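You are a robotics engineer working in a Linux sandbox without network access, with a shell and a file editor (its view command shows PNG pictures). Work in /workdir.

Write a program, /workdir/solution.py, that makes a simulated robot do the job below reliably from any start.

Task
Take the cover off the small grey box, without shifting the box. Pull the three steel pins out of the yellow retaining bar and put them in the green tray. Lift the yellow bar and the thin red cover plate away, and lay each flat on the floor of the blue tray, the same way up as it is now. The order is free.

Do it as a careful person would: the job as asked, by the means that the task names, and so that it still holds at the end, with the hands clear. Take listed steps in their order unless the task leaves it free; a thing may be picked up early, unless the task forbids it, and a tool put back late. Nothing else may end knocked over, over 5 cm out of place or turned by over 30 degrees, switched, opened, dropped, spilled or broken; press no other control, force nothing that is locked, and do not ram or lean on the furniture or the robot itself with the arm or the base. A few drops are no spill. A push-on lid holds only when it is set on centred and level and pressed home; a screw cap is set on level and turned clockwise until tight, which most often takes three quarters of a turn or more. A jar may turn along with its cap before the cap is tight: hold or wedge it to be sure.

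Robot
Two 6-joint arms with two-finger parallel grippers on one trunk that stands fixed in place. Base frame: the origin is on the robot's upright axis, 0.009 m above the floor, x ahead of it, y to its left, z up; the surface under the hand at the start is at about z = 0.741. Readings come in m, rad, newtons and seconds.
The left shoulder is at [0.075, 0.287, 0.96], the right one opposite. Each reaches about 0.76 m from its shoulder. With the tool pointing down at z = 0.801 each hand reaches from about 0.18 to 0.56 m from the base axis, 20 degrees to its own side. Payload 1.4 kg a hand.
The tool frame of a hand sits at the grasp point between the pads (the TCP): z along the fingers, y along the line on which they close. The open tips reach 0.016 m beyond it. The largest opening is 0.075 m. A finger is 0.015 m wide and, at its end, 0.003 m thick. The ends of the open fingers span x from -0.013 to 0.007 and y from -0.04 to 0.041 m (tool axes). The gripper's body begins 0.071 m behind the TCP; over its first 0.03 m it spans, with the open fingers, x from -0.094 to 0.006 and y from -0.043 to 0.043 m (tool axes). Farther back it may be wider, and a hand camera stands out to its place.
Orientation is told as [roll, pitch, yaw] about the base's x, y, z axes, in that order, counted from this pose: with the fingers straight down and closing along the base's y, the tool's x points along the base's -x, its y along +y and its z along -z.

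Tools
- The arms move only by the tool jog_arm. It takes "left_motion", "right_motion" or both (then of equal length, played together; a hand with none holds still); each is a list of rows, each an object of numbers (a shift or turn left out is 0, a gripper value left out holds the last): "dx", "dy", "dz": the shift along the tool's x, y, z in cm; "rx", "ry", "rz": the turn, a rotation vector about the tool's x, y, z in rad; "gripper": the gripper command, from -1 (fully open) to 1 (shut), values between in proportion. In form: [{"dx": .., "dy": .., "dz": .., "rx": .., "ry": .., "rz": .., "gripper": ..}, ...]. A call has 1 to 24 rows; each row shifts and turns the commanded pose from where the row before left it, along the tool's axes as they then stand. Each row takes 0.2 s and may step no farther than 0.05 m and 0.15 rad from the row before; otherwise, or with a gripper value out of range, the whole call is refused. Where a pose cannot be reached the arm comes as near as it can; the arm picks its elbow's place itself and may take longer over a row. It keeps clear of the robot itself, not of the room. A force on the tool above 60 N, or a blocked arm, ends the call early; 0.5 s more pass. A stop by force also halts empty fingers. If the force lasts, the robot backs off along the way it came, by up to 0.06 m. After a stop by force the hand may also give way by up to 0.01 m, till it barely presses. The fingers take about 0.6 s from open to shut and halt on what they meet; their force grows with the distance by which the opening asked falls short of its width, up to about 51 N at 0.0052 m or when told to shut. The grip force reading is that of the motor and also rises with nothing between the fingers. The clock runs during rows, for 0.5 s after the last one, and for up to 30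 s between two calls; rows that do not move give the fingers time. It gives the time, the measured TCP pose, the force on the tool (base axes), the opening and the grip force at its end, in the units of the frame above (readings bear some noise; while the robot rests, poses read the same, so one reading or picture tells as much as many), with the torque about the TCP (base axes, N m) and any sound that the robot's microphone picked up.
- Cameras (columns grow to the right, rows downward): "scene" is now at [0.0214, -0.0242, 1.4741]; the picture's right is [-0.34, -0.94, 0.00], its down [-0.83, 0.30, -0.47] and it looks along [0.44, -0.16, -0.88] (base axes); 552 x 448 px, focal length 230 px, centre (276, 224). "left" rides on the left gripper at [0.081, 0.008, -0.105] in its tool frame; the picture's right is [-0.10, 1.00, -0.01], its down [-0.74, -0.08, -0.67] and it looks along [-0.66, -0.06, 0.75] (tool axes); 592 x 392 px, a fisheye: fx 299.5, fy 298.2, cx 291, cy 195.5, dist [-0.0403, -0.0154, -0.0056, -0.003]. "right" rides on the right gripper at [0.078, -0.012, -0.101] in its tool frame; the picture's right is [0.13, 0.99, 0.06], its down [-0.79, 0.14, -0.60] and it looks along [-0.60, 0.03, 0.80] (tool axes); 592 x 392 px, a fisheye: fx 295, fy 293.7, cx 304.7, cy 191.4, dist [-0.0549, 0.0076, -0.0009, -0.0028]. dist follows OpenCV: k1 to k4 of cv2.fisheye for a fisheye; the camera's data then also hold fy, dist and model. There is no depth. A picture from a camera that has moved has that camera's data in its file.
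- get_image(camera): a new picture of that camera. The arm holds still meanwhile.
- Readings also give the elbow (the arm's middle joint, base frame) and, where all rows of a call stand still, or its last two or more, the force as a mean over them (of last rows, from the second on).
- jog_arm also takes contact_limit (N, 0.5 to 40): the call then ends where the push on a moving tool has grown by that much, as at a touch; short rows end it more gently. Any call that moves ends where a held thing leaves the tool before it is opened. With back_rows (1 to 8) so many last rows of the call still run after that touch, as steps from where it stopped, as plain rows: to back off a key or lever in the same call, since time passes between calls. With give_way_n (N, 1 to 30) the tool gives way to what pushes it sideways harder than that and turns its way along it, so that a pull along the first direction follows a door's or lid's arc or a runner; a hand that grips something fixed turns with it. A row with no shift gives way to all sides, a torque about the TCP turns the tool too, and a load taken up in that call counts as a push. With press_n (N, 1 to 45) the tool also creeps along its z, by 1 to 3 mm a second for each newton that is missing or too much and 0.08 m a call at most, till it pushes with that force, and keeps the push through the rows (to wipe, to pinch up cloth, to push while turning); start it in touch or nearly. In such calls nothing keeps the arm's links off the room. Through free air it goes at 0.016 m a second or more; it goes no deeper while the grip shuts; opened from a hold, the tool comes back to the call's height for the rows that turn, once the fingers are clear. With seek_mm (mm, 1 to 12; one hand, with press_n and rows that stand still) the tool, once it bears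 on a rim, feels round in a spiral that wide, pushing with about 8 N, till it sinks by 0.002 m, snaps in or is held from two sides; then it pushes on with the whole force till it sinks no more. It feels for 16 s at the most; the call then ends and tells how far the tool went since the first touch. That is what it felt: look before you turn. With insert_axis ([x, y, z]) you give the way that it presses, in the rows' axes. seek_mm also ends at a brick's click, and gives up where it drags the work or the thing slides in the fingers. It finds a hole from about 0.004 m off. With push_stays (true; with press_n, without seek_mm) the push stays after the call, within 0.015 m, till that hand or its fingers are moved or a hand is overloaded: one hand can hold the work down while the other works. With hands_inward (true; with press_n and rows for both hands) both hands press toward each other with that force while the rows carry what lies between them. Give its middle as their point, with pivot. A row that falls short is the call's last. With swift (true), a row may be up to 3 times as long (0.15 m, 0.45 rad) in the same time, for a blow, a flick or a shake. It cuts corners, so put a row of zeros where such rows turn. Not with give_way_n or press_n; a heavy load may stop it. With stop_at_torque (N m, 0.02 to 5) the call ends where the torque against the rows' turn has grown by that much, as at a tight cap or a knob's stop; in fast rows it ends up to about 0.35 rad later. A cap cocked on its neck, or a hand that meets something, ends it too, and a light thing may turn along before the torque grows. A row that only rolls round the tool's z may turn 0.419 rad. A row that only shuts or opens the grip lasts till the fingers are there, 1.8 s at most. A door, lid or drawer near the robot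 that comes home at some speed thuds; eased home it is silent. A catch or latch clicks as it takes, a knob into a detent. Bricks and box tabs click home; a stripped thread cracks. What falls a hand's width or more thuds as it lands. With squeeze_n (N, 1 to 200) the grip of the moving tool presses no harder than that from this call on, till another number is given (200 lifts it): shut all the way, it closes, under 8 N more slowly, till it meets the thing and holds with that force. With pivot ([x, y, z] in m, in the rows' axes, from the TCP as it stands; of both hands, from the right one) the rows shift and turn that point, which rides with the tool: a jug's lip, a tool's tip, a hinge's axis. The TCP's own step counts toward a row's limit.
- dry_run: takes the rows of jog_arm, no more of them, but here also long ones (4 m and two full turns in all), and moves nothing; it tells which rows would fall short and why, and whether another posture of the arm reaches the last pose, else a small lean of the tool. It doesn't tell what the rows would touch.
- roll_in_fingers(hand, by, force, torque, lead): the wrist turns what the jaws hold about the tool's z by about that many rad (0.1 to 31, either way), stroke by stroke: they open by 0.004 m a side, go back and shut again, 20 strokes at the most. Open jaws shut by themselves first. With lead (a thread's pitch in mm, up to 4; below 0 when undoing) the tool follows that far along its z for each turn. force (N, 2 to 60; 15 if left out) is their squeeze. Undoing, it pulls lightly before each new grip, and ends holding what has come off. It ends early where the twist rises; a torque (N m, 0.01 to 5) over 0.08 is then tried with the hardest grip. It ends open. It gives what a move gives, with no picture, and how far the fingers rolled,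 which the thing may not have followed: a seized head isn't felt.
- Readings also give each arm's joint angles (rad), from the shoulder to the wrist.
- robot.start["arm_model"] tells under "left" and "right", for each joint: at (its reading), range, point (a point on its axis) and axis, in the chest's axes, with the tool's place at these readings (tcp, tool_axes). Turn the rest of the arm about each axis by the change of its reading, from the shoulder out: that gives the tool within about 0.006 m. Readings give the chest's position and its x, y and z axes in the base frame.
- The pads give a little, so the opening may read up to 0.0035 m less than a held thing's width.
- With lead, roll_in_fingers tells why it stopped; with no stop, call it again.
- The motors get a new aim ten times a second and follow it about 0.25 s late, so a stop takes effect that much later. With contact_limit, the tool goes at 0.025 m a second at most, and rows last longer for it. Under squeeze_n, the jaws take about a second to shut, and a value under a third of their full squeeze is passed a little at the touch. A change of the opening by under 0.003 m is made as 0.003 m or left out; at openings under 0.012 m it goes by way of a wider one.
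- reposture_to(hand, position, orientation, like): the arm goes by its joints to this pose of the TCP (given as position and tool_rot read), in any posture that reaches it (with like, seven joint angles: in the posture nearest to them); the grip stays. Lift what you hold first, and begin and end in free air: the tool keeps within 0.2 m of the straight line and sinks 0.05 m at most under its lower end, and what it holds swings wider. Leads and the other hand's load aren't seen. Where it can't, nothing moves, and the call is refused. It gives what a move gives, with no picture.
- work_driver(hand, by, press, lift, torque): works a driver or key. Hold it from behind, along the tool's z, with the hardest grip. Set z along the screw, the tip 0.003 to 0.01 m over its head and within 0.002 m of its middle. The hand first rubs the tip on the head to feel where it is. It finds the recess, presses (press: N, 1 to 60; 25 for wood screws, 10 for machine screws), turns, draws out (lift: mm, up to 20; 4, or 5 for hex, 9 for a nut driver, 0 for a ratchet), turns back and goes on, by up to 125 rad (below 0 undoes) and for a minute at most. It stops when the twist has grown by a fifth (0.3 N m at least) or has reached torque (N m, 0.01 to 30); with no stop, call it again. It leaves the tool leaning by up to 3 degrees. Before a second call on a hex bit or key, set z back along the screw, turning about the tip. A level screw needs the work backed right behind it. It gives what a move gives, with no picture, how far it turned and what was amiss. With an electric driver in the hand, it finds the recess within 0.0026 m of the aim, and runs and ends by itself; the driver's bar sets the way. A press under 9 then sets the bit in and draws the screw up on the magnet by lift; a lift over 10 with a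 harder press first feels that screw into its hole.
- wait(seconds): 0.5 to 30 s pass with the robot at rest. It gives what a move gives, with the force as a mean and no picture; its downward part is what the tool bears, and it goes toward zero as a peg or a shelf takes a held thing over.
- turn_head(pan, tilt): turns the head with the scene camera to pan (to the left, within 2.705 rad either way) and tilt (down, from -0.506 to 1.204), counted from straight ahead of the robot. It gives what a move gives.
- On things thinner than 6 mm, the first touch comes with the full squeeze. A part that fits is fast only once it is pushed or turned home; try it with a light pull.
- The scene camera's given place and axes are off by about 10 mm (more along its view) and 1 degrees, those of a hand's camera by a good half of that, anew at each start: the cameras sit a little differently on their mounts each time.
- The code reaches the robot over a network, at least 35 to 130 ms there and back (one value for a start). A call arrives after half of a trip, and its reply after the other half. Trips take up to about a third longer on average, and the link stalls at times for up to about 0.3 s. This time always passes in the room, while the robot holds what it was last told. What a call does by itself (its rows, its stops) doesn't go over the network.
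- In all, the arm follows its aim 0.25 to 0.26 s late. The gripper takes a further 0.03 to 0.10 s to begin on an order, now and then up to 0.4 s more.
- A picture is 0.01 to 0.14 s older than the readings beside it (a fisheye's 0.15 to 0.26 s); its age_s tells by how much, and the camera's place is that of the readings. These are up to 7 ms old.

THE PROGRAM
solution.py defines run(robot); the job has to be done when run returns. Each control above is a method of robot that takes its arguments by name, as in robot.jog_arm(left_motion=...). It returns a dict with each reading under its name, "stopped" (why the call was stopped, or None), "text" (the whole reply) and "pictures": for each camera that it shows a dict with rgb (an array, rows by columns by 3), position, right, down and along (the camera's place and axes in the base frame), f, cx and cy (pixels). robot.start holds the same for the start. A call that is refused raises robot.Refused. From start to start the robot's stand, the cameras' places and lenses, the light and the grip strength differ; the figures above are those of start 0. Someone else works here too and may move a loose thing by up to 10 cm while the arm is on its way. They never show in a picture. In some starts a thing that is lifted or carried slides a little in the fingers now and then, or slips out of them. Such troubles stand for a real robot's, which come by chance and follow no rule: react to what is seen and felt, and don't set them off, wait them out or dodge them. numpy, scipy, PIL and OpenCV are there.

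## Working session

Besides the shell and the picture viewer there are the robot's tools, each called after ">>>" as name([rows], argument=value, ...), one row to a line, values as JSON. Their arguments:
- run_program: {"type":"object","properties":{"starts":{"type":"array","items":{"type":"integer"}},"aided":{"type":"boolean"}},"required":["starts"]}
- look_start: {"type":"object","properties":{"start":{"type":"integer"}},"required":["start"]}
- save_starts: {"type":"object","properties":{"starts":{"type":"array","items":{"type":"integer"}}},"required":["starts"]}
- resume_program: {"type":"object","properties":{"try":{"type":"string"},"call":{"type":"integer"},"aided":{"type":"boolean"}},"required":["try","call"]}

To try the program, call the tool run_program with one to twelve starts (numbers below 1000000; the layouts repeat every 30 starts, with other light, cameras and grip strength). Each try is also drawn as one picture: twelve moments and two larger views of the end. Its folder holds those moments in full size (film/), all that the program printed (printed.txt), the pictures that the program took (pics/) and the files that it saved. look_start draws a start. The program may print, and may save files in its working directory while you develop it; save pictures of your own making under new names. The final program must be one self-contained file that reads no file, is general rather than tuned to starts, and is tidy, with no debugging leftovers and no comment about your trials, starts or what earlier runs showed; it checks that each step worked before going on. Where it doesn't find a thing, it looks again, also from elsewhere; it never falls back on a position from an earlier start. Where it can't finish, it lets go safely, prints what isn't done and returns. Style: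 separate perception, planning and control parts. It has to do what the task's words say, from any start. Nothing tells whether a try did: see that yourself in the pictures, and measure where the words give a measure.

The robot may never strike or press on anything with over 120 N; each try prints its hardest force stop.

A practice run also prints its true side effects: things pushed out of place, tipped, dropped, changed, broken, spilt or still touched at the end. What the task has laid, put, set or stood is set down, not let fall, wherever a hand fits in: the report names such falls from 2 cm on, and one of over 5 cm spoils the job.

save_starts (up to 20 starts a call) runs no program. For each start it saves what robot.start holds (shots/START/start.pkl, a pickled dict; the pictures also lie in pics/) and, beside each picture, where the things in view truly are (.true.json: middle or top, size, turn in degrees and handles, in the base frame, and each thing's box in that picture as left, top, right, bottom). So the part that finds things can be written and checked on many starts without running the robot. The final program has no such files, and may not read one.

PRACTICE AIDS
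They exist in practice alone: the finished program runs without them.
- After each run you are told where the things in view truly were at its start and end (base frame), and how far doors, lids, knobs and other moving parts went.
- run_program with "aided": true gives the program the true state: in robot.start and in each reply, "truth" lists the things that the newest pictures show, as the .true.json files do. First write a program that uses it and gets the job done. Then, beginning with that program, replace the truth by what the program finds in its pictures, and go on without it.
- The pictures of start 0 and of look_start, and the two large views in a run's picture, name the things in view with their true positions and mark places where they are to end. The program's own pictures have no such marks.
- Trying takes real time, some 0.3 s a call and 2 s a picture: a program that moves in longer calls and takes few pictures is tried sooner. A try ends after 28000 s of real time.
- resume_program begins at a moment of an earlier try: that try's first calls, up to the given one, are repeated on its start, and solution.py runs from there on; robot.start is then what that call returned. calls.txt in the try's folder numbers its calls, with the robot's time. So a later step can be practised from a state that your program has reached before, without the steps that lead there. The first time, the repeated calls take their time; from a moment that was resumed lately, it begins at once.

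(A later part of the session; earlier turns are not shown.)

```bash
cd /workdir && sed -n 331,700p src/2_perception.py
```

```text
    def view_of(self, camera, picture):
        """Prepare a picture; wide open fingers in it also show how the camera sits on its hand."""
        hand = self.hands.get(camera)
        view = View(picture, hand)
        if hand:
            hand.reading = view.given @ inverse(hand.given_mount)
            hand.forget_play()
            if hand.opening > Jaws.WIDEST - MM:
                self.fit(view, [hand])
            view.hide_own_hand()
        for other in self.hands.values():
            if other is not hand:
                centres, radii = arm_balls(other)
                view.hide_balls(apply(inverse(self.eye(view)), centres), radii)
        return view

    def match(self, view, target, poses, limit):
        """Compare a thing's outline, or that of the hand's own fingers, with the picture."""
        hand, eye, pose = view.hand, poses[view], poses[target]
        shape, colour = (Jaws(Jaws.WIDEST), "dark") if target is hand else (target.shape, target.colour)
        seen_from = origin(inverse(pose) @ eye)
        outline = shape.outline(seen_from, (2 if shape is PIN else 3) * norm(seen_from) / view.focal[0])
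        points, outward = apply(pose, outline.points), outline.normals @ axes_of(pose).T
        pixels, ahead, beside = (view.project(apply(inverse(eye) @ pose, outline.points + 1e-5 * direction))
                                 for direction in (0, outline.tangents, outline.normals))
        normals = unit(ahead - pixels)[:, ::-1] * [1, -1]
        scale = dot(beside - pixels, normals) / 1e-5
        normals *= np.sign(scale)[:, None]

        visible = sample(view.hidden, pixels[:, None] + normals[:, None] * [[-3], [3]], 1).max(1) == 0
        others, rays = [t for t in self.things if target not in (t, hand)], points - origin(eye)
        visible &= free_range(others, origin(eye), unit(rays)) > norm(rays) - 3 * MM
        if not visible.any():
            return None
        points, outward, pixels, normals = points[visible], outward[visible], pixels[visible], normals[visible]

        rows = np.zeros((len(points), len(self.belief.mean)))
        link = target
        while isinstance(link, Thing):
            rows[:, link.slot] = wrench(points, outward, origin(poses[link]), axes_of(poses[link.holder]))
            link = link.holder
        rows[:, hand.mount_slot if hand else self.head_slot] = -wrench(points, outward, origin(eye), axes_of(poses[hand]))
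        for mover, sign in ((link, 1), (hand, -1)):
            if mover and link is not hand:
                rows[:, mover.slot] = sign * wrench(points, outward, origin(poses[mover])) @ mover.error_model(mover.reading)
        rows *= np.abs(scale[visible, None])
        reach = np.clip(3 * np.sqrt(dot(rows @ self.belief.cov, rows)), 3, limit)
        return Match(rows, *view.find_edges(colour, pixels, normals, reach), outline.edges[visible], pixels)

    def fit(self, view, targets, limits=(40, 20, 10, 5, 3, 3)):
        """Update the belief from the targets' outlines; tells how well the picture supports each."""
        belief, prior = self.belief, self.belief.mean.copy()
        for limit in limits:
            poses = {body: body.pose for body in [*self.things, *self.hands.values()]}
            poses.update({view: self.eye(view), None: np.eye(4)})
            matches = {t: m for t in targets if (m := self.match(view, t, poses, limit))}
            step = np.zeros_like(prior)
            for width in np.geomspace(limit / 1.5, max(0.7, limit / 8), 4):
                information, pull = np.zeros_like(belief.cov), np.zeros_like(prior)
                for target, m in matches.items():
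                    weight = 0.15 if getattr(target, "colour", "") == "grey" else 1
                    more, extra = robust_normal_equations(m, m.offsets - m.rows @ step, width, weight)
                    information += more
                    pull += extra
                cov = belief.sharpened(information)
                step = prior - belief.mean + cov @ (pull + information @ (belief.mean - prior))
            belief.mean += step
        belief.cov = cov
        return {t: Support(np.mean((m.trust > 0) & (np.abs(m.offsets - m.rows @ step) < 1.5)), len(m.trust))
                for t, m in matches.items()}

    def fit_all(self, view, prior, loosened=None):
        """Fit all things from a prior, leaving out those that do not show; counts the points that agree."""
        self.support, targets = {}, self.things
        while True:
            self.belief.restore(prior)
            if loosened:
                self.belief.loosen(*loosened)
            support = self.fit(view, targets)
            self.support.update(support)
            absent = [t for t in support if self.is_missing(t)]
            if not absent:
                return sum(s.share * s.count for s in support.values())
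            targets.remove(min(absent, key=support.get))

    def track(self, view):
        """Follow all things in the picture; where one fits badly, try whether it or the hand has shifted."""
        for thing in self.things:
            self.belief.loosen(thing.slot, SLIDING if thing is self.load else CREEPING)
        prior = self.belief.snapshot()
        best = self.fit_all(view, prior), self.belief.snapshot(), self.support
        misfits = [t for t in self.things if t.colour != "grey" and self.is_missing(t, 0.7) and t not in self.stack[1:]]
        suspects = [(view.hand.play_slot, 5 * Hand.PLAY, None)] if misfits and view.hand else []
        suspects += [(t.slot, 3 * SLIDING if t is self.load else upright(10 * MM, 5 * DEG), t) for t in misfits]
        for slot, sigma, thing in suspects:
            agreeing = self.fit_all(view, prior, (slot, sigma))
            if agreeing > best[0] + 25 and not self.is_missing(thing, 0.7):
                best = agreeing, self.belief.snapshot(), self.support
        self.belief.restore(best[1])
        self.support = best[2]

    def is_missing(self, thing, least=0.4):
        """Whether the thing should have shown in the latest picture, and did not."""
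        share, count = self.support.get(thing, UNSEEN)
        return count >= 20 and share < least

    def is_seen(self, thing):
        share, count = self.support.get(thing, UNSEEN)
        return count >= 30 and share >= (0.55 if thing.shape is PIN else 0.65)

    def patches(self, view, colour, half, height, count=3):
        """Scores and level poses, at this height and within reach, of patches of the colour and half size."""
        cell, cells = 2.5 * MM, 480
        middle = np.array([0.5, 0, height])
        lattice = (np.dstack([*np.indices((cells, cells)), np.full((cells, cells), cells / 2)]) - cells / 2) * cell
        pixels = view.project(apply(inverse(self.eye(view)), lattice + middle))
        seen = 1 - sample(view.hidden, pixels, 1)
        value = sample(view.maps[colour], pixels)
        layers = np.dstack([seen, seen * value, seen * value ** 2])
        long, wide = (2 * half[:2] / cell).round().astype(int)
        found = []
        for yaw in np.arange(0, 180, 5) * DEG:
            turned = sample(layers, (lattice @ turn(Z, yaw).T)[..., 1::-1] / cell + cells / 2, 0)

            def averages(rows, columns):
                sums = cv2.blur(turned, (columns | 1, rows | 1))
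                return sums[..., 0], *(sums[..., k] / (sums[..., 0] + 1e-4) for k in (1, 2))

            share, inner, square = averages(long - 2, wide - 2)
            drops = []
            for axis, size, strip in ((0, long, averages(3, wide)), (1, wide, averages(long, 3))):
                for shift in (size // 2 + 5, -(size // 2 + 5)):
                    drops.append(np.where(np.roll(strip[0], shift, axis) > 0.2, inner - np.roll(strip[1], shift, axis), 0))
            score = np.mean(drops, 0) + np.min(drops, 0) - np.sqrt(np.maximum(square - inner ** 2, 0))
            score = np.where(share > 0.5, score, -1)
            peaks = np.argwhere((score == cv2.dilate(score, np.ones((15, 15)))) & (score > LEAST_CONTRAST[colour] / 2))
            found += [(score[i, j], frame(turn(Z, yaw) @ lattice[i, j] + middle, turn(Z, yaw))) for i, j in peaks]
        best = []
        for score, pose in sorted(found, key=lambda entry: -entry[0]):
            apart = all(norm(origin(pose - other)) > 0.03 for _, other in best)
            if len(best) < count and apart and in_work_area(origin(pose)):
                best.append((score, pose))
        return best

    def find_level(self, view, thing, foot):
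        """Search the whole picture for a coloured thing that stands level at this height."""
        before, sigma, found = self.belief.snapshot(), upright(25 * MM, 6 * DEG), []
        for score, pose in self.patches(view, thing.colour, thing.shape.half, foot + thing.shape.half[2]):
            thing.put(pose if pose[:3, 0] @ thing.last_pose[:3, 0] > 0 else half_turned(pose, Z), sigma)
            share, count = self.fit(view, [thing], (12, 6, 3, 3)).get(thing, UNSEEN)
            if count >= 12 and share >= 0.55:
                found.append((score * share, thing.pose))
            self.belief.restore(before)
        thing.put(max(found, key=lambda entry: entry[0])[1] if found else None, sigma)

    def find_stack(self, view):
        """Find the top of the stack, and expect the rest of it underneath."""
        top, *rest = self.stack
        self.find_level(view, top, sum(2 * thing.shape.half[2] for thing in rest))
        for above, thing in zip(self.stack, rest if top.known else []):
            thing.put(raised(above.pose, -above.shape.half[2] - thing.shape.half[2]), upright(3 * MM, 2 * DEG))
            shared = np.eye(len(self.belief.mean))
            shared[thing.slot, top.slot] = np.eye(6)
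            self.belief.cov = shared @ self.belief.cov @ shared.T


def find_steel(view, bare):
    """Steel has no colour of its own: map what stands out, and mask what is too black or too colourful."""
    off_table = view.maps["grey"] - np.median(view.maps["grey"][bare], 0)
    off_surroundings = view.maps["grey"] - np.log(cv2.medianBlur(np.uint8(view.rgb), 45) + np.float32(15))
    odd = np.minimum(*(np.abs(off.mean(2)) + 5 * off.std(2) for off in (off_table, off_surroundings)))
    foreign = np.uint8(bare & ((off_table.max(2) < -0.8) | (off_table.std(2) > 0.12)))
    foreign = cv2.dilate(cv2.erode(foreign, np.ones((4, 4))), np.ones((15, 15)))
    return cv2.GaussianBlur(np.minimum(odd, 0.3), (0, 0), 1), foreign > 0


class Sight:
    """A picture, kept with where it was taken and how far it sees past the known things."""

    def __init__(self, world, view, sought):
        self.view, self.eye, self.colour = view, world.eye(view), sought.colour
        rays = view.rays() @ axes_of(self.eye).T
        depth, margin = free_range(world.things, origin(self.eye), rays) * (view.hidden == 0), 3
        if sought.shape is PIN:
            low = origin(self.eye)[2] + depth * rays[..., 2] < 6 * MM
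            view.maps["steel"], foreign = find_steel(view, bare=depth > 1)
            self.colour, depth, margin = "steel", depth * low * ~foreign, 7
        self.depth = cv2.erode(np.float32(depth), np.ones((margin, margin)))

    def eye_in(self, poses):
        return origin(inverse(poses) @ self.eye)

    def read(self, colour, poses, points):
        """A colour map's values at points given in these poses, and whether the points are in sight."""
        points = apply(inverse(self.eye) @ poses, points)
        pixels = self.view.project(points)
        return sample(self.view.maps[colour], pixels), sample(self.depth, pixels, 0) > norm(points) - 4 * MM

    def score(self, shape, poses, reach):
        """How clearly the shape's outline shows at each pose; zero where it would be hidden."""
        points, normals = shape.sketch(self.eye_in(poses))

        def step_in(colour):
            outer, seen = self.read(colour, poses, points + reach * normals)
            return self.read(colour, poses, points - reach * normals)[0] - outer, seen

        step, seen = step_in(self.colour)
        if shape is PIN:
            step = (step + np.abs(step_in("grey")[0]).max(-1)) / 2
        marks = seen * (np.tanh(0.4 * step / LEAST_CONTRAST[self.colour]) - 0.35)
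        if shape is not PIN:
            return marks.mean(1)
        ends, sides = marks[:, :2], marks[:, 2:].reshape(len(poses), 2, -1).mean(2)
        return (ends.mean(1) + sides.sum(1)) / 3 - np.ptp(sides, axis=1) / 4  # shade has no ends and one side

    def bar_marks(self, pose):
        """Positive if the bar's pockets or its seam show as this pose has them, negative if it is rolled over."""
        facing = unit(self.eye_in(pose))
        if abs(pose[2, 2]) > 0.5:
            spots = grid(PIN_SEATS[:, 0], MM * np.array([-2, 0, 2]), [np.sign(facing[2]) * BAR.half[2]])
            beside = spots - np.where(spots * X > 0, 18 * MM, -18 * MM) * X
            (pocket, land), seen = self.read("dark", pose, np.array([spots, beside]))
            return facing[2] ** 3 * np.mean(seen.all(0) * (pocket - land - 0.2))
        heights = BAR_SEAM + MM * np.arange(-3, 4)
        spots = grid(MM * np.arange(-60, 61, 4), [np.sign(facing[1]) * BAR.half[1]], [*heights, *-heights])
        dark, seen = self.read("dark", pose, spots.reshape(-1, 2 * len(heights), 3))
        profiles = np.mean(dark * seen.all(1)[:, None], 0).reshape(2, -1)
        seam, mirrored = (profiles[:, 2:-2] - np.maximum(profiles[:, :-4], profiles[:, 4:])).max(1)
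        return facing[1] ** 2 * (seam - mirrored)


class Search:
    """Finds a part in whatever pose it has fallen, by trying many poses against several sights."""

    def __init__(self, world, part, sights):
        self.world, self.part, self.shape, self.sights = world, part, part.shape, sights
        self.random = np.random.default_rng(0)

    def score(self, poses, reach):
        batches = np.array_split(poses, len(poses) // 20000 + 1)
        return np.concatenate([np.mean([s.score(self.shape, b, reach) for s in self.sights], 0) for b in batches])

    def likely_places(self, near):
        """The points round a place that show most of the part's colour."""
        places = near * (X + Y) + MM * self.random.uniform([-120, -120, 0], [120, 120, 80], (300, 400, 3))
        votes = 0
        for sight in self.sights:
            value, seen = sight.read(sight.colour, np.eye(4), places)
            votes += seen * np.tanh(0.25 * (value - np.median(value)) / LEAST_CONTRAST[sight.colour])
        return np.repeat(places.reshape(-1, 3)[np.argsort(-votes, None)[:1500]], 10, 0)

    def refine(self, poses, level):
        """Let ever fewer of the best poses creep to better ones; gives the winner's score and pose."""
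        half = self.shape.half
        scale = [1, 1, 0, 0, 0, 1 / half.max()] if level else [1, 1, 1, *(half @ half - half ** 2) ** -0.5]
        counts = (300, 200, 120, 80, 50, 30, 20, 10, 4, 1)
        for count, reach in zip(counts, np.geomspace(min(5 * MM, 0.4 * half[1]), 1.2 * MM, len(counts))):
            poses = poses[np.argsort(-self.score(poses, reach))[:count]]
            for _ in range(2):
                size = count, max(20, 1000 // count), 6
                changes = reach * self.random.normal(size=size) * self.random.uniform(0, 1.5, size) * scale
                changes[:, 0] = 0
                tried = nudged(poses[:, None], changes) if level else poses[:, None] @ nudged(np.eye(4), changes)
                scores = self.score(tried.reshape(-1, 4, 4), reach).reshape(count, -1)
                poses = tried[np.arange(count), scores.argmax(1)]
        return scores.max(), poses[0]

    def right_way_up(self, pose):
        """The outline fits either way up: the bar has marks, and a fallen plate faces away from the box."""
        if self.shape is BAR:
            evidence = sum(sight.bar_marks(pose) for sight in self.sights)
        else:
            evidence = pose[:3, 2] @ (Z + 0.4 * unit(origin(pose) - origin(self.world.box.pose)))
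        return pose if evidence > 0 else half_turned(pose, X)

    def locate(self, near):
        """The best pose near a place, its spread, and how surely it is the part (1 is enough)."""
        places = self.likely_places(near)
        roll, pitch, yaw = self.random.uniform(-1, 1, (3, len(places)))
        axes = turn(Z, np.pi * yaw) @ turn(X, np.pi / 2 * (roll > -0.5) * (self.shape is not PLATE))
        heights = self.world.ground(places) + np.abs(axes[:, 2]) @ self.shape.half
        score, pose = self.refine(raised(frame(places * (X + Y), axes), heights), level=True)
        sigma = upright(2 * MM, 2 * DEG) + anyhow(0.5 * MM, 0.3 * DEG)
        if self.shape is PIN:
            return pose, sigma, score / 0.23
        axes = turn(Z, np.pi * yaw) @ turn(Y, 1.6 * pitch ** 3) @ turn(X, 1.6 * roll ** 3)
        leaning_score, leaning = self.refine(frame(places, axes), level=False)
        if score < 0.85 * leaning_score:
            score, pose, sigma = leaning_score, leaning, anyhow(2 * MM, 3 * DEG)
        return self.right_way_up(pose), sigma, score / 0.15


def hand_balls(hand, opening):
    """Centres (tool frame) and radii of balls that stand for the fingers, the gripper and its camera."""
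    fingers = []
    for z in (14.8, 8, 0, -10, -22, -36, -52, -68):
        thickness = np.interp(z, [-55, -13, 14.8], [25, 7.5, 2.5])
        back, front = -3.4 - 0.88 * (14.8 - z), min(8.7, 7.1 + 0.3 * (14.8 - z))
        sides = opening / 2 / MM + np.array([0, thickness])
        fingers.append(grid([back, front], [*sides, *-sides], [z], [0]))
    body = grid([-75, -45, -15], [-45, -15, 15, 45], [-90], [26])
    camera = (origin(hand.mount) - 10 * MM * axes_of(hand.mount)[:, 2]) / MM
    bracket = np.linspace([*camera, 28], [-20, 0, -140, 16], 4)
    balls = np.vstack([*fingers, body, bracket, [[-44, 0, -135, 40], [-44, 0, -175, 44]]]) * MM
    return balls[:, :3], balls[:, 3]


def arm_balls(hand):
    """Balls round the whole arm as it now stands."""
    joints = hand.kinematics.forward(hand.kinematics.solve(hand.reading))[1]
    links = np.linspace(joints[1:-1], joints[2:], 9).reshape(-1, 3)
    centres, radii = hand_balls(hand, hand.opening)
    return np.vstack([links, apply(hand.pose, centres)]), np.r_[np.full(len(links), 0.045), radii + 6 * MM]
```

```bash
cd /workdir && cat src/3_planning.py src/4_control.py
```

```text
# --------------------------------------------------------------------------
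# Planning
# --------------------------------------------------------------------------

RELEASE_PLAY = 7 * MM  # how much wider than a part the jaws open to let it go
SAFE_HEIGHT = 120 * MM  # above everything that takes part in the job
CORNERS = grid(*[(-1, 1)] * 3)

# A grip is the hand's pose in the part's frame, a spot the part's resting pose in its tray's frame,
# and a tilt the pose, relative to the spot, in which the part touches down.
Options = namedtuple("Options", "cost grip width opening spot tilt", defaults=(None, None))


def chosen(options, index):
    return Options(*(column[index] for column in options if column is not None))


class Terrain:
    """The table and the things on it, as upright boxes to be kept off."""

    def __init__(self, things):
        self.boxes = [(np.eye(2), np.zeros(2), np.full(2, 9.0), 0.0)]
        for thing in things:
            for middle, half in thing.shape.boxes:
                corners = apply(thing.pose, middle + half * CORNERS)
                centre, size, angle = cv2.minAreaRect(np.float32(corners[:, :2] / MM))
                axes = turn(Z, -angle * DEG)[:2, :2]
                self.boxes.append((axes, axes @ centre * MM, np.array(size) * MM / 2, corners[:, 2].max()))

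    def gaps(self, poses, centres, radii):
        """For each box: its level gap to each ball, and how far that ball hangs below its top."""
        placed = apply(poses, centres)
        for axes, middle, half, top in self.boxes:
            beyond = np.maximum(np.abs(placed[..., :2] @ axes.T - middle) - half, 0)
            yield np.hypot(beyond[..., 0], beyond[..., 1]) - radii, top - placed[..., 2] + radii

    def room(self, poses, centres, radii=0):
        """How far the balls could move sideways at each pose."""
        return np.min([np.where(depth > 2 * MM, gap, 1).min(-1) for gap, depth in self.gaps(poses, centres, radii)], 0)

    def rise(self, poses, margin, centres, radii=0):
        """How far each pose has to go up (or may go down) for the balls to clear everything by the margin."""
        depths = [np.where(gap < margin, depth, -1).max(-1) for gap, depth in self.gaps(poses, centres, radii)]
        return np.max(depths, 0) + margin


def crowding(room):
    return np.where(room > MM, np.polyval([1, 1.5, 0], 4 * MM / np.maximum(room, MM)), np.inf)


def bearing(hand, poses):
    away = origin(poses) - hand.kinematics.shoulder
    return np.arctan2(away[..., 1], away[..., 0])


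def strain(hand, poses):
    """A cost for working near the end of the arm's reach, infinite beyond it."""
    typical = frame(origin(poses).reshape(-1, 3).mean(0), hand_axes(bearing(hand, poses).mean(), 30 * DEG))
    joints = hand.kinematics.solve(nudged(raised(poses, 20 * MM), -hand.error(typical)))
    slack = hand.kinematics.slack(joints)
    return np.where(slack > 0.01, (0.07 / np.maximum(slack, 0.01)) ** 2, np.inf)


def quarter_turns(part):
    """By how many quarter turns a fallen bar has rolled over."""
    return round(np.arctan2(*part.pose[2, 1:3]) / (np.pi / 2)) if part.shape is BAR else 0


def stance(part, set_down=False):
    """The turn from a level frame to the part's own, and the part's half size in that level frame.

    A bar that has rolled over gets a quarter turn back each time that it is set down.
    """
    turns = quarter_turns(part)
    axes = turn(X, (turns - set_down * np.sign(turns)) * np.pi / 2)
    if part.shape is PIN and abs(part.pose[2, 2]) < 0.7:
        up = unit(part.pose[2, :3] * (X + Y))
        axes = np.array([Z, np.cross(up, Z), up])
    return frame(axes=axes), part.shape.half[np.abs(axes).argmax(1)]


def grip_depth(part):
    height = 2 * stance(part)[1][2]
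    return 0.43 * height if quarter_turns(part) else min(17 * MM, 0.75 * height, height - 1.3 * MM)


def pinch(heading, lean, depth):
    """Hand poses whose pads reach this deep below the origin and bear evenly about it."""
    axes = hand_axes(heading, lean)
    pad = Jaws.PAD @ axes.swapaxes(-1, -2)
    top = pad[..., 2].min(-1, keepdims=True) + depth
    touching = (pad[..., 2] < top)[..., None]
    middle = (pad * touching).sum(-2) / touching.sum(-2)
    return frame(-np.concatenate([middle[..., :2], top], -1), axes)


def backed(pose, distance):
    """The hand's pose moved as nearly upward as it can be without a finger pushing what is between them."""
    closing = axes_of(pose)[:, 1]
    return shifted(pose, distance * unit(Z - closing * closing[2]))


def grips(world, hand, part):
    """The best ways in which the hand can take the part from where it is."""
    own, half = stance(part)
    standing, slope = half[2] == PIN.half[2], round(tilt_of(part.pose @ inverse(own)) / (5 * DEG))
    headings = np.arange(0, 360, 15 if standing else 90) * DEG
    offsets = [0] if standing else np.linspace(-0.85, 0.85, 11) * half[0]
    heading, lean, offset = grid(headings, np.arange(-slope, 10 + slope) * 5 * DEG, offsets).T
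    poses = shifted(pinch(heading, lean, grip_depth(part)), offset[:, None] * (turn(Z, heading) @ X) + half[2] * Z)
    length, width = 2 * np.where(np.abs(np.sin(heading))[:, None] > 0.7, half[1::-1], half[:2]).T
    grip = inverse(own) @ poses
    cost = strain(hand, part.pose @ grip) + ((np.pi - tilt_of(part.pose @ grip)) / (35 * DEG)) ** 2
    cost += np.where(np.abs(offset) < 0.43 * length, (offset / (0.25 * half[0])) ** 2, np.inf)
    centres, radii = hand_balls(hand, 0)
    cost[(norm(np.maximum(np.abs(apply(poses, centres)) - half, 0)) < radii).any(1)] = np.inf

    terrain = Terrain(set(world.things) - {part, *world.lying_on(part)})
    openings = np.minimum(width + MM * np.array([[20], [8]]), Jaws.WIDEST)
    rooms = openings - width
    for passed in np.unique([width, *openings]):  # the openings that the jaws pass as they shut
        room = terrain.room(part.pose @ grip, *hand_balls(hand, passed))
        rooms = np.where((width <= passed) & (passed <= openings), np.minimum(rooms, room), rooms)
    cost += crowding(rooms.max(0))
    options = Options(cost, grip, width, rooms.argmax(0).choose(openings))
    return chosen(options, np.argsort(cost)[:min(60, np.isfinite(cost).sum())])


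def free_spots(tray, terrain, part):
    """The poses in which the part fits on the tray's floor, and what their tightness costs."""
    own, half = stance(part, set_down=True)
    step, yaw_step = {PIN: (8 * MM, 30), BAR: (3 * MM, 5), PLATE: (6 * MM, 15)}[part.shape]
    across = [np.arange(-(inside // step), inside / step) * step for inside in tray.shape.inside]
    places = grid(*across, [half[2] + Tray.FLOOR - tray.shape.half[2]], np.arange(0, 360, yaw_step) * DEG)
    spots = frame(places[:, :3], turn(Z, places[:, 3]))
    spots = spots[(np.abs(apply(spots, half * CORNERS)[..., :2]) < tray.shape.inside - 2 * MM).all((1, 2))] @ own
    cost = crowding(terrain.room(tray.pose @ spots, part.shape.rim()))
    return spots[np.isfinite(cost)], cost[np.isfinite(cost)]


def tilts_for(part, grip, angle):
    """The part tipped up on a lower edge: about the jaws' line, or so that a bar that has rolled topples back."""
    own, half = stance(part, set_down=True)
    axis = np.tile(X, (len(grip), 1)) if quarter_turns(part) else axes_of(own @ grip)[..., 1]
    axes = turn(axis, angle)
    lowest = -np.sign(axes[:, 2]) * half
    return inverse(own) @ frame(lowest - times(axes, lowest), axes) @ own


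def transfers(world, hand, part, options, angle=0.0):
    """For each free spot in the part's tray, the best of these grips to set it down with; the best first."""
    tray, terrain = world.tray_for(part), Terrain(set(world.things) - {part})
    spots, cost = free_spots(tray, terrain, part)
    if not len(spots) or not len(options.cost):
        return chosen(options, slice(0))
    tilts = tilts_for(part, options.grip, angle)
    poses = (tray.pose @ spots)[:, None] @ (tilts @ options.grip)
    costs = options.cost + strain(hand, poses)
    best = costs.argmin(1)
    poses, options = poses[np.arange(len(best)), best], chosen(options, best)
    cost += costs.min(1) + (norm(difference(tray.pose @ spots, part.pose)[:, 3:]) / 2.5) ** 2
    for width in np.unique(options.width):
        these = np.isfinite(cost) & (options.width == width)
        cost[these] += crowding(terrain.room(poses[these], *hand_balls(hand, width + RELEASE_PLAY)))
    return chosen(options._replace(cost=cost, spot=spots, tilt=tilts[best]), np.argsort(cost)[:np.isfinite(cost).sum()])


def cost_for_plate(world, hand, bar_spots):
    """For each spot of the bar, the cost of the best transfer that it leaves for the plate."""
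    if not world.plate.known or world.is_placed(world.plate):
        return 0
    later = transfers(world, hand, world.plate, grips(world, hand, world.plate))
    if not len(later.cost):
        return 0
    later = chosen(later, np.unique(np.geomspace(1, len(later.cost), 600).astype(int)) - 1)
    fingers = apply(later.grip, (later.width[:, None, None] / 2 + 9 * MM) * np.array([Y, -Y]) + 10 * MM * Z)
    taken = np.concatenate([apply(later.spot, fingers), apply(later.spot, (PLATE.half * CORNERS)[::2])], 1)
    gaps = (norm(np.maximum(np.abs(apply(inverse(spot), taken)) - BAR.half, 0)[..., :2]).min(1) for spot in bar_spots)
    return np.minimum([np.min(later.cost + crowding(gap)) for gap in gaps], 100)


def best_transfer(world, hand, part, options):
    """The cheapest transfer, or None; the part touches down level unless that will not do."""
    turns, best = quarter_turns(part), None
    angles = [{1: 40, 2: 25}[abs(turns)] * np.sign(turns)] if turns else [0, 5, -5, 12, -12, 25, -25, 40, -40]
    for angle in angles:
        if best and best.cost < 2 * abs(angle):
            break
        found = transfers(world, hand, part, options, angle * DEG)
        if len(found.cost):
            cost = found.cost + 2 * abs(angle) + (cost_for_plate(world, hand, found.spot) if part is world.bar else 0)
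            if not best or cost.min() < best.cost:
                best = chosen(found._replace(cost=cost), cost.argmin())
    return best


def plan_pick(world, hand, part):
    """The grip that serves best both for taking the part and for setting it down, or None."""
    return best_transfer(world, hand, part, grips(world, hand, part))


def plan_place(world, hand, part, width):
    """The best spot for a part as it now sits in the fingers, or None."""
    widths = np.array([width])
    return best_transfer(world, hand, part, Options(np.zeros(1), inverse(part.relative)[None], widths, widths))


def needed_rise(world, hand, poses, margin):
    """How far each pose has to go up (or may go down) for the hand and its load to keep the margin."""
    centres, radii = hand_balls(hand, hand.opening)
    if world.load and world.load.holder is hand:
        rim = apply(world.load.relative, world.load.shape.rim())
        centres, radii = np.vstack([centres, rim]), np.pad(radii, (0, len(rim)))
    return Terrain(set(world.things) - {world.load}).rise(poses, margin, centres, radii)


def plan_path(world, hand, goal, margin, via=()):
    """Up, over and down to the goal: above everything if the hand is empty, else no higher than need be."""
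    corners = [hand.pose, *via, goal]
    ends = hand.kinematics.solve(np.array(corners[-2:]))
    if np.ptp(ends[:, -1]) > 2.5:  # the wrist cannot turn the short way round
        halfway = hand.kinematics.forward(ends.mean(0))[0]
        corners.insert(-1, frame(origin(corners[-2] + goal) / 2, axes_of(halfway)))
    step = min(margin, 25 * MM)
    over = polyline(corners, step)
    if world.load:
        over[:, 2, 3] = np.minimum(over[:, 2, 3], goal[2, 3])
    else:
        over[:, 2, 3] = np.maximum(over[:, 2, 3], SAFE_HEIGHT)
    over = np.concatenate([[hand.pose], over])
    height = origin(over)[:, 2] + np.maximum(needed_rise(world, hand, over, margin), 0)
    height = np.minimum(np.maximum.accumulate(height), np.maximum.accumulate(height[::-1])[::-1])
    padded = np.pad(height, 1, mode="edge")
    over[:, 2, 3] = np.max([padded[:-2], height, padded[2:]], 0)
    return polyline([hand.pose, *over, goal], 1.5 * step)


def plan_carry(world, hand, goal):
    """A low path for the load.  Flat parts leave the box lengthwise: off its side, one that slipped would flip."""
    load, box, margin = world.load, world.box, 12 * MM
    paths = [plan_path(world, hand, goal, margin)]
    if load.shape is not PIN and free_range([box], origin(load.pose), -Z) < 1:
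        along, across = axes_of(box.pose).T[:2]
        along = along * np.sign(along @ (hand.kinematics.shoulder - origin(box.pose)))
        overlap = BOX.half[0] - ((apply(load.pose, load.shape.rim()) - origin(box.pose)) @ along).min()
        for gap in MM * np.array([15, 30, 45]):
            beyond = shifted(hand.pose, (overlap + gap) * along)
            past = shifted(beyond, 0.5 * across * (across @ origin(goal - beyond)))
            paths.append(plan_path(world, hand, goal, margin, [beyond, past]))

    def cost(path):
        steps, heights = norm(np.diff(origin(path), axis=0)), origin(path[1:] - goal)[:, 2]
        return steps @ (heights + 20 * MM) + (hand.kinematics.slack(hand.joints_for(path)).min() < -0.02)

    return min(paths, key=lambda path: cost(path) + 0.5 * (path is paths[0]))


def plan_withdrawal(world, hand):
    """A path that draws the fingers off whatever they are round, and up to where they can open wide."""
    clear, terrain = backed(hand.pose, 18 * MM), Terrain(world.things)
    rises = [terrain.rise(clear, 8 * MM, *hand_balls(hand, opening)) for opening in np.linspace(0, Jaws.WIDEST, 5)]
    return polyline([hand.pose, clear, raised(clear, max(*rises, (12 + 35 * abs(clear[2, 1])) * MM))], 5 * MM)


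def plan_vantage(world, hand, target, distance, aside):
    """A pose from which the hand's camera sees the target past the fingertips and the box, or None."""
    heading, lean, ahead = grid(np.arange(-75, 76, 15), np.arange(0, 41, 5), [24, 32, 42]).T * DEG
    axes = hand_axes(bearing(hand, frame(target)) + heading, lean)
    poses = frame(target - times(axes, origin(hand.mount) + distance * turn(-Y, ahead) @ Z), axes)
    rise = np.maximum(needed_rise(world, hand, poses, 30 * MM), SAFE_HEIGHT - origin(poses)[:, 2]).clip(0)
    poses = raised(poses, rise)
    hidden = free_range([world.box] * world.box.known, target, unit(origin(poses @ hand.mount) - target)) < 1
    cost = strain(hand, poses) + ((heading - aside) ** 2 + lean ** 2 + ahead ** 2) / 0.25 + rise / 0.03 + 5 * hidden
    return poses[cost.argmin()] if np.isfinite(cost.min()) else None


def seats_to_search(world, part):
    """The vacant seats in the bar, if the lost part is a pin that was last over the bar."""
    if part.shape is not PIN or not world.bar.known or free_range([world.bar], origin(part.last_pose), -Z) > 1:
        return []
    pins = [pin for pin in world.pins if pin.known]
    return PIN_SEATS[free_range(pins, apply(world.bar.pose, PIN_SEATS), Z) > 1]


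def places_to_search(world, part):
    """Where a lost part was last and, unless that was down in its tray, places round about."""
    last, tray = origin(part.last_pose), world.tray_for(part)
    if free_range([tray], last, -Z) < PIN.half[2] + 4 * MM:
        return [origin(tray.pose)]
    places = last * (X + Y) + np.vstack([np.zeros(3), 0.12 * turn(Z, np.arange(4) * np.pi / 2) @ Y])
    return places[in_work_area(places)]


# --------------------------------------------------------------------------
# Control
# --------------------------------------------------------------------------

class Trouble(Exception):
    """A step did not work."""
    gravity = 1


class Blocked(Trouble):
    """The arm has met something."""
    gravity = 10


class Hopeless(Trouble):
    """Something that the job cannot do without is nowhere to be seen."""
    gravity = np.inf


class Lag:
    """How far each joint trails its command: a bias, plus friction in the way that it last moved."""

    def __init__(self):
        self.values = np.transpose([np.zeros(6), [0.003, 0.014, 0.006, 0.006, 0.005, 0.004]])
        self.cov = np.tile(np.diag([0.008, 0.002]) ** 2, (6, 1, 1))

    def __call__(self, way):
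        bias, friction = self.values.T
        return bias + way * friction

    def learn(self, way, shortfall, distance):
        self.cov[:, 0, 0] += (0.0007 + 0.008 * distance) ** 2
        effect = np.transpose([np.abs(way), way])
        shared = times(self.cov, effect)
        gain = shared / (dot(effect, shared) + 0.004 ** 2)[:, None]
        self.values += gain * np.clip(shortfall, -0.015, 0.015)[:, None]
        self.cov -= gain[:, :, None] * shared[:, None]


class Arm:
    """Steers one soft arm."""

    ROW_KEYS = ("dx", "dy", "dz", "rx", "ry", "rz")
    MOST_ROWS = 24
    JERKINESS = np.array([0.5, 1.6, 1.1, 1.1, 0.8, 0.5]) / 1000

    def __init__(self, robot, hand):
        self.robot, self.hand, self.kinematics, self.lag = robot, hand, hand.kinematics, Lag()
        self.is_shut = False
        self.restart(robot.start)

    def note(self, reply):
        side = self.hand.side
        axes = Rotation.from_euler("xyz", reply[side + "_tool_rot"]).as_matrix() @ TOOL_DOWN
        self.hand.reading = frame(reply[side + "_position"] - TABLE_GUESS, axes)
        self.hand.opening = reply[side + "_opening"]

    def restart(self, reply):
        """Rows count from the commanded pose, so make that pose known by commanding the present one."""
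        side = self.hand.side
        self.note(reply)
        self.command = self.hand.reading
        with suppress(self.robot.Refused):
            self.note(self.robot.reposture_to(
                hand=side, position=reply[side + "_position"], orientation=reply[side + "_tool_rot"]))

    def jog(self, rows, **limits):
        for first in range(0, len(rows), self.MOST_ROWS):
            motion = {self.hand.side + "_motion": rows[first:first + self.MOST_ROWS]}
            try:
                reply = self.robot.jog_arm(**motion, **limits)
            except self.robot.Refused as refusal:
                reply = {**self.robot.wait(seconds=0.5), "stopped": f"refused: {refusal}"}
            self.note(reply)
            if reply["stopped"]:
                self.restart(reply)
                raise (Trouble if "left the tool" in reply["stopped"] else Blocked)(reply["stopped"])

    def come_to_rest(self):
        for _ in range(5):
            before = self.hand.reading
            self.note(self.robot.wait(seconds=0.5))
            if norm(origin(self.hand.reading) - origin(before)) < 0.6 * MM:
                return

    def drive(self, path, free=True):
        """Take the joints along a path, then ease the command so that friction holds them there."""
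        here = self.kinematics.solve(self.hand.reading)
        last, ways = here, [np.zeros(6)]
        for joints in path:
            moves = np.abs(joints - last) > 4e-4
            ways.append(np.where(moves, np.sign(joints - last), ways[-1]))
            last = np.where(moves, joints, last)
        aims = path + self.lag(np.array(ways[1:]))
        aims = np.array([here + self.lag(0.7 * ways[1]), *aims, *[aims[-1]] * 3, path[-1] + self.lag(0)])
        rows = []
        for aim in self.kinematics.forward(aims)[0]:
            for pose in line(self.command, aim, 0.045, 0.14):
                row = difference(inverse(self.command) @ pose, np.eye(4)) * anyhow(100, 1)
                rows.append(dict(zip(self.ROW_KEYS, row.tolist())))
                self.command = pose
        self.jog(rows)
        self.come_to_rest()
        if free:
            self.lag.learn(ways[-1], path[-1] - self.kinematics.solve(self.hand.reading), norm(path[-1] - here))

    def follow(self, poses, free=True):
        self.drive(self.hand.joints_for(poses), free)

    def slide(self, goal, free=True):
        self.follow(line(self.hand.pose, goal, 5 * MM), free)

    def is_at(self, goal, tolerance):
        error = difference(goal, self.hand.pose)
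        return (np.abs(error[:3]) < tolerance).all() and norm(error[3:]) < 1.5 * DEG

    def creep(self, goal, tolerance):
        """A step to the goal with as few joints as will do, since each one that moves does so in jerks."""
        weights, subsets = np.r_[tolerance.min() / tolerance, 0.1, 0.1, 0.1], grid(*[(0, 1)] * 6)[1:]
        here, error = self.kinematics.solve(self.hand.reading), difference(goal, self.hand.pose) * weights
        effect = self.kinematics.jacobian(here) * weights[:, None] * subsets[:, None]
        back = effect.swapaxes(1, 2)
        steps = times(np.linalg.inv(back @ effect + 1e-4 * np.eye(6)), back @ error)
        cost = norm(error - times(effect, steps)) ** 2 + np.square(effect * self.JERKINESS).sum((1, 2))
        self.drive(here + steps[[cost.argmin()]])

    def settle(self, goal, tolerance):
        """Creep up to the goal; tells whether the hand got there or nearly."""
        lag = self.lag.values.copy()
        for _ in range(5):
            if not self.is_at(goal, tolerance):
                self.creep(goal, tolerance)
        near = (np.abs(origin(goal - self.hand.pose)) < tolerance + 2 * MM).all()
        if not near:  # it was not friction that held the hand back
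            self.lag.values = lag
        return near

    def open(self, opening):
        self.is_shut = False
        self.jog([{"gripper": float(np.clip(1 - 2 * opening / Jaws.WIDEST, -1, 1))}, {"dx": 0}])

    def shut(self, force):
        self.is_shut = True
        self.jog([{"gripper": 1}, {"dx": 0}, {"dx": 0}], squeeze_n=force)
```

```bash
cd /workdir && cat src/5_task.py; ls dev; cat dev/drop1.py
```

```text
# --------------------------------------------------------------------------
# The job
# --------------------------------------------------------------------------

SQUEEZE = {PIN: 20, BAR: 25, PLATE: 15}
HEAD_POSES = ((0, 0.95), (-0.4, 0.9), (0.4, 0.9), (0, 0.7))
MOST_TRIES = 12  # to find or to take any one part
PATIENCE = 30  # the job is given up when the gravity of its troubles adds up to this


class Job:
    def __init__(self, robot):
        self.robot, self.world = robot, World(robot.start)
        self.arms = [Arm(robot, self.world.hands[side]) for side in ("right", "left")]  # the working one first
        for side in self.world.hands:
            self.world.view_of(side, robot.start["pictures"][side])
        self.calibrated, self.doubted, self.confirmed, self.slipped = set(), set(), set(), set()
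        self.tries, self.surveys = Counter(), 0
        self.aim_higher = Counter()  # for each part, after grips that came out too deep or too shallow
        self.load_width = 0.0

    @property
    def arm(self):
        return self.arms[0]

    @property
    def hand(self):
        return self.arm.hand

    @property
    def in_doubt(self):
        return [thing for thing in self.world.things if thing in self.doubted]

    # Moving

    def park(self, arm):
        goal = frame([0.27, 0.38 * np.sign(arm.kinematics.shoulder[1]), 0.21], TOOL_DOWN)
        if norm(origin(arm.hand.pose - goal)) > 0.05:
            arm.follow(plan_path(self.world, arm.hand, goal, 40 * MM))

    def travel(self, goal, margin):
        self.arm.follow(plan_path(self.world, self.hand, goal, margin))

    def withdraw(self):
        if self.arm.is_shut:
            self.arm.open(self.hand.opening + MM + RELEASE_PLAY)
        self.arm.follow(plan_withdrawal(self.world, self.hand))
        self.arm.open(Jaws.WIDEST)

    # Looking

    def view(self, camera):
        return self.world.view_of(camera, self.robot.get_image(camera=camera)["pictures"][camera])

    def look(self, needed=None):
        """Update the world from the hand's camera, and make sure of the load and of what is needed next."""
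        world = self.world
        if self.load_is_gone():
            raise Trouble(f"the {world.load.name} has left the fingers")
        view = self.view(self.hand.side)
        world.track(view)
        self.doubted |= {t for t in world.things if t.colour != "grey" and world.is_missing(t, 0.2)}
        self.doubted -= {world.load, *filter(world.is_seen, world.things)}
        if world.is_missing(needed, 0.1 if needed in self.confirmed else 0.4):
            self.doubted.add(needed)
        self.confirmed -= self.doubted
        if needed and self.in_doubt:
            raise Trouble(f"the {self.in_doubt[0].name} does not show where it was")
        return view

    def look_at(self, target, distance, aside=0.0):
        vantage = plan_vantage(self.world, self.hand, target, distance, aside)
        if vantage is not None:
            self.travel(vantage, 30 * MM)
        view = self.look()
        self.confirmed |= set(filter(self.world.is_seen, self.world.things))
        return view

    def view_of_table(self, attempt):
        """A view from afar: with the head turned this way and that, then with the hand's camera."""
        if attempt % 6 >= len(HEAD_POSES):
            return self.look_at(np.array([0.5, 0.1 * (-1) ** attempt, 0]), 0.35)
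        for arm in self.arms:
            self.park(arm)
        pan, tilt = HEAD_POSES[attempt % 6]
        self.robot.turn_head(pan=pan, tilt=tilt)
        return self.view("scene")

    def survey(self, sought):
        """Look for trays or the stack, each time from elsewhere; what is found has yet to be confirmed."""
        world = self.world
        if self.surveys >= MOST_TRIES:
            raise Hopeless("not found: " + ", ".join(thing.name for thing in sought))
        self.surveys += 1
        view = self.view_of_table(self.surveys - 1)
        for thing in sought:
            if thing in world.stack:
                world.find_stack(view)
            else:
                world.find_level(view, thing, 0)
        world.track(view)
        self.doubted |= set(sought)

    def calibrate(self):
        """Close looks from several sides tell how the hand and its camera truly stand."""
        top, tray = self.world.stack[0], self.world.blue
        for thing, distance, aside in ((top, 0.27, 0), (tray, 0.25, -0.3), (top, 0.2, -0.6)):
            self.look_at(origin(thing.pose), distance, aside)
        self.calibrated.add(self.hand)

    def confirm(self, thing):
        """Look at a thing from up to three sides.  If it never shows it is lost, perhaps along with the box."""
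        world = self.world
        self.confirmed -= {thing, world.box}
        for aside in (0, 0.7, -0.7):
            self.look_at(origin(thing.pose), 0.22, aside)
            if thing in self.confirmed:
                return
        if world.box in self.confirmed:
            world.unstack(thing)
        for lost in world.stack if thing in world.stack else [thing]:
            lost.lose()

    def search(self, part):
        """Look for a lost part from three sides, first from afar and then closely."""
        self.tries[part] += 1
        places = places_to_search(self.world, part)
        for seat in seats_to_search(self.world, part):
            part.put(frame(seat), upright(MM, DEG), self.world.bar)
            self.confirm(part)
            if part.known:
                return
        for place in places:
            for distance, enough in ((0.25, 0.65), (0.2, 1)):
                sights = [Sight(self.world, self.look_at(place, distance, aside), part) for aside in (0.7, 0, -0.7)]
                pose, sigma, sureness = Search(self.world, part, sights).locate(place)
                if sureness < enough:
                    break
                place = origin(pose)
            else:
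                part.put(pose, sigma)
                self.confirmed.add(part)
                self.doubted.discard(part)
                return
        self.tries[part] += MOST_TRIES // 2
        raise Trouble(f"not found: {part.name}")

    # Handling

    def load_is_gone(self):
        return self.world.load and self.hand.opening < min(self.load_width - 5 * MM, 0.8 * self.load_width)

    def take(self, part):
        """Pick the part up; failing a plan, change hands, or else make room by laying the bar down anew."""
        world = self.world
        self.tries[part] += 1
        if plan := plan_pick(world, self.hand, part):
            self.pick(part, plan)
        elif plan_pick(world, self.arms[1].hand, part):
            self.park(self.arm)
            self.arms.reverse()
        elif part is world.plate and self.tries[part] < 3 and (plan := plan_pick(world, self.hand, world.bar)):
            self.pick(world.bar, plan)
        else:
            self.tries[part] += MOST_TRIES // 3
            world.unstack(part)
            part.lose()
            raise Trouble(f"no hand can get the {part.name} to its tray")

    def approach(self, part, grip):
        arm, hover, landmark = self.arm, 12 * MM + grip_depth(part), part.holder or part
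        tolerance = MM * np.array([1.5, 1.5, 0.6 if part.shape is PLATE else 1.5])
        self.travel(backed(part.pose @ grip, hover), 15 * MM)
        self.world.belief.loosen(part.slot, 5 * CREEPING)
        self.look(landmark)
        arm.settle(backed(part.pose @ grip, hover), MM * np.array([3, 3, 6]))
        arm.slide(backed(part.pose @ grip, MM))
        for _ in range(6):
            self.look(landmark)
            if arm.is_at(part.pose @ grip, 1.25 * tolerance):
                return
            if not arm.settle(part.pose @ grip, tolerance):
                break
        self.doubted.add(part)
        raise Trouble(f"the fingers did not get round the {part.name}")

    def pick(self, part, plan):
        arm, hand, world = self.arm, self.hand, self.world
        grip = inverse(part.pose) @ raised(part.pose @ plan.grip, np.clip(self.aim_higher[part], -MM, MM))
        arm.open(plan.opening)
        self.approach(part, grip)
        self.confirmed.clear()
        world.unstack(part)
        arm.shut(SQUEEZE[part.shape])
        world.belief.loosen(part.slot, 5 * CREEPING)
        self.look()
        self.doubted.add(part)
        too_deep = hand.opening > plan.width + 1.5 * MM
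        too_high = origin(hand.pose - part.pose @ grip)[2] > 0.55 * grip_depth(part)
        if too_deep or too_high or hand.opening < plan.width - 4 * MM:
            self.aim_higher[part] += 0.4 * MM if too_deep else -0.4 * MM
            raise Trouble(f"the fingers have no good hold on the {part.name}")
        held = inverse(hand.pose) @ part.pose
        arm.slide(raised(hand.pose, 22 * MM if part.shape is PIN else 10 * MM))
        part.put(held, SLIDING / 2, hand)
        self.load_width = plan.width
        self.look()

    def place(self, part):
        arm, hand, world, tray = self.arm, self.hand, self.world, self.world.tray_for(part)
        plan = plan_place(world, hand, part, self.load_width)
        if plan is None:
            self.put_down()
            raise Trouble(f"there is no way to set the {part.name} down as it is held")

        def goal(height):
            return raised(tray.pose @ plan.spot @ plan.tilt @ inverse(part.relative), height)

        hover = 2 * tray.shape.half[2] + 8 * MM
        arm.follow(plan_carry(world, hand, goal(hover)))
        self.look(tray)
        arm.settle(goal(hover - 3 * MM), MM * np.array([2, 2, 6]))
        arm.slide(goal(4 * MM))
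        self.look(tray)
        arm.slide(goal(-2 * MM), free=False)
        self.look()
        tilted = tilt_of(plan.tilt) > 6 * DEG
        if tilted and abs(hand.pose[2, 1]) < 0.5:  # one end is down; the part pivots between level jaws
            flat = shifted(goal(0), origin(tray.pose @ (plan.spot - plan.spot @ plan.tilt)))
            part.lose()
            arm.slide(raised(flat, max(0, needed_rise(world, hand, flat, MM))), free=False)
        elif tilted:
            part.lose()
        else:
            part.put(inverse(tray.pose) @ part.pose, anyhow(1.5 * MM, 1.5 * DEG), tray)
        self.confirmed = set()
        self.withdraw()
        self.look()
        if not world.is_placed(part):
            part.lose()

    def put_down(self):
        """Lower the load onto whatever is under it, and let go."""
        with suppress(Trouble):
            drop = MM - needed_rise(self.world, self.hand, self.hand.pose, MM)
            self.arm.slide(raised(self.hand.pose, -drop), free=False)
        self.world.load.lose()
        self.withdraw()

    def back_off(self):
        """After a step has failed: go up and clear, keeping hold of a load that is still there."""
        if self.load_is_gone():
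            self.slipped.add(self.world.load)
            self.world.load.lose()
        if not self.world.load:
            self.withdraw()
        height = origin(self.hand.pose)[2]
        if height < SAFE_HEIGHT:
            self.arm.slide(raised(self.hand.pose, 10 * MM if self.world.load else SAFE_HEIGHT - height))

    # The order of things

    def step(self):
        """Do what is most urgent; tells whether there was anything left to do."""
        world = self.world
        parts = [part for part in world.parts if self.tries[part] < MOST_TRIES]
        if sought := [thing for thing in (world.green, world.blue, world.stack[0]) if not thing.known]:
            self.survey(sought)
        elif self.hand not in self.calibrated:
            self.calibrate()
        elif self.in_doubt:
            self.confirm(self.in_doubt[0])
        elif world.load:
            self.place(world.load)
        elif lost := [part for part in parts if not part.known]:
            self.search(lost[-1])
        elif ready := [part for part in parts if not world.is_placed(part) and not world.lying_on(part)]:
            self.take(ready[0])
        elif unchecked := [part for part in parts if world.is_placed(part) and part not in self.confirmed]:
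            self.confirm(unchecked[-1])
        else:
            return False
        return True

    def work(self):
        patience = PATIENCE
        while patience > 0:
            try:
                if not self.step():
                    return
            except (Trouble, self.robot.Refused) as trouble:
                print("Trouble:", trouble)
                patience -= getattr(trouble, "gravity", 1)
                if isinstance(trouble, Blocked):
                    self.confirmed, self.doubted = set(), {t for t in self.world.things if t.colour != "grey"}
                with suppress(Trouble):
                    self.back_off()

    def finish(self):
        with suppress(Trouble):
            if self.world.load:
                self.put_down()
        with suppress(Trouble):
            self.park(self.arm)
        left = [part for part in self.world.parts if not self.world.is_placed(part)]
        for part in left:
            print(f"Not done: the {part.name} was not seen lying properly in the {self.world.tray_for(part).name}.")
        if not left:
            print("Done: the pins are in the green tray, and the bar and the plate lie flat in the blue tray.")
        if self.world.plate in self.slipped:
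            print("Not checked: the plate slipped out on the way, and its two faces look alike.")


def run(robot):
    job = Job(robot)
    try:
        job.work()
    finally:
        job.finish()
ana.py
base.py
cand.py
cases.py
crop.py
draw.py
drop1.py
drop2.py
e1.py
e2.py
e3.py
e4.py
ed.py
finger.pkl
inn.py
joints.py
last.py
lib.py
move1.py
moved.py
pin2.py
pin3.py
pin4.py
pins.pkl
pins.py
poses.pkl
rec.py
show.py
slide.py
sup.py
tips.py
tr.py
vis.py

_place = Job.place
_DROP = dict(which=('yellow bar', 'red plate'), lo=0.08, hi=0.9)
def _dropping(self, part):
    if not hasattr(self, 'rng'):
        self.rng = np.random.default_rng(int(abs(self.robot.start['pictures']['right']['f']) * 1e4 + abs(self.robot.start['left_position'][1]) * 1e7)); self.dropped = set()
    if part.name in _DROP['which'] and part not in self.dropped:
        self.dropped.add(part)
        w = self.world; tray = w.tray_for(part)
        plan = plan_place(w, self.hand, part, self.load_width)
        path = plan_carry(w, self.hand, raised(tray.pose @ plan.spot @ plan.tilt @ inverse(part.relative), 2 * tray.shape.half[2] + 8 * MM))
        f = self.rng.uniform(_DROP['lo'], _DROP['hi'])
        self.arm.follow(path[:int(f * len(path)) + 1])
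        print('DROP', part.name, round(f, 2), (origin(inverse(w.box.pose) @ part.pose) * 1e3 + [0, 0, 30]).round())
        self.arm.open(self.load_width + 8 * MM)
        part.lose()
        raise Trouble('injected')
    _place(self, part)
Job.place = _dropping
```

```bash
cd /workdir && cat runs/021_start59/printed.txt; echo ----; cat runs/021_start55/printed.txt; ls runs/021_start55 runs/021_start55/film; cat dev/tr.py; cat dev/last.py; cat dev/moved.py
```

```text
Trouble: the fingers have no good hold on the red plate
Done: the pins are in the green tray, and the bar and the plate lie flat in the blue tray.
----
Done: the pins are in the green tray, and the bar and the plate lie flat in the blue tray.
runs/021_start55:
calls.txt
film
film.png
log.pkl
log.txt
pics
printed.txt
solution.py

runs/021_start55/film:
00_0s.png
01_13s.png
02_32s.png
03_59s.png
04_75s.png
05_92s.png
06_116s.png
07_139s.png
08_168s.png
09_212s.png
10_253s.png
11_283s.png
import sys,pickle,numpy as np
st,C,L=pickle.load(open(f'/workdir/runs/{sys.argv[1]}/log.pkl','rb'));prev=set()
for i in range(int(sys.argv[2]),min(len(C),int(sys.argv[3]))+1):
    n,k,r=C[i-1];cur={(t['name'],tuple(t['centre']),t['yaw'],t['tilt']) for t in r.get('truth',[]) if 'centre' in t}
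    s='left' if 'left_motion' in k else 'right'
    print(i,n,len(k.get(s+'_motion',[])),r.get('time'),r.get(s+'_position'),r.get(s+'_opening'),r.get(s+'_ft_force'),sorted(cur-prev) if i>int(sys.argv[2]) else '');prev|=cur
import sys,pickle,glob,os
for d in sorted(sum([glob.glob(f'/workdir/runs/{a}*') for a in sys.argv[1:]],[])):
    st,C,L=pickle.load(open(d+'/log.pkl','rb'));last={}
    for c in C:
        for t in c[2].get('truth',[]):
            if 'centre' in t: last[t['name']]=t
    z=last['controller module']['foot_top_z'][0]
    print(os.path.basename(d),len(L),*[f"{n[-6:]} tilt {last[n]['tilt']} z {(last[n]['centre'][2]-z)*1e3:.0f}" for n in('dowel pin holder','blank plate')])
import sys,pickle,glob,numpy as np
for d in sorted(glob.glob('/workdir/runs/'+sys.argv[1]+'*')):
    if not glob.glob(d+'/log.pkl'): continue
    st,calls,looks=pickle.load(open(d+'/log.pkl','rb'));last={};o=[]
    for i,(n,k,r) in enumerate(calls):
        for t in r.get('truth',[]):
            if t['name'] in('controller module','pass tray','workpiece tray','cap screw') and 'centre' in t:
                c=np.array(t['centre'])
                if t['name'] in last and np.abs(c-last[t['name']]).max()>0.0015: o.append((i,t['name'][:4],((c-last[t['name']])*1e3).round()[:2].tolist()));last[t['name']]=c
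                last.setdefault(t['name'],c)
    if o: print(d[-11:],o)
```

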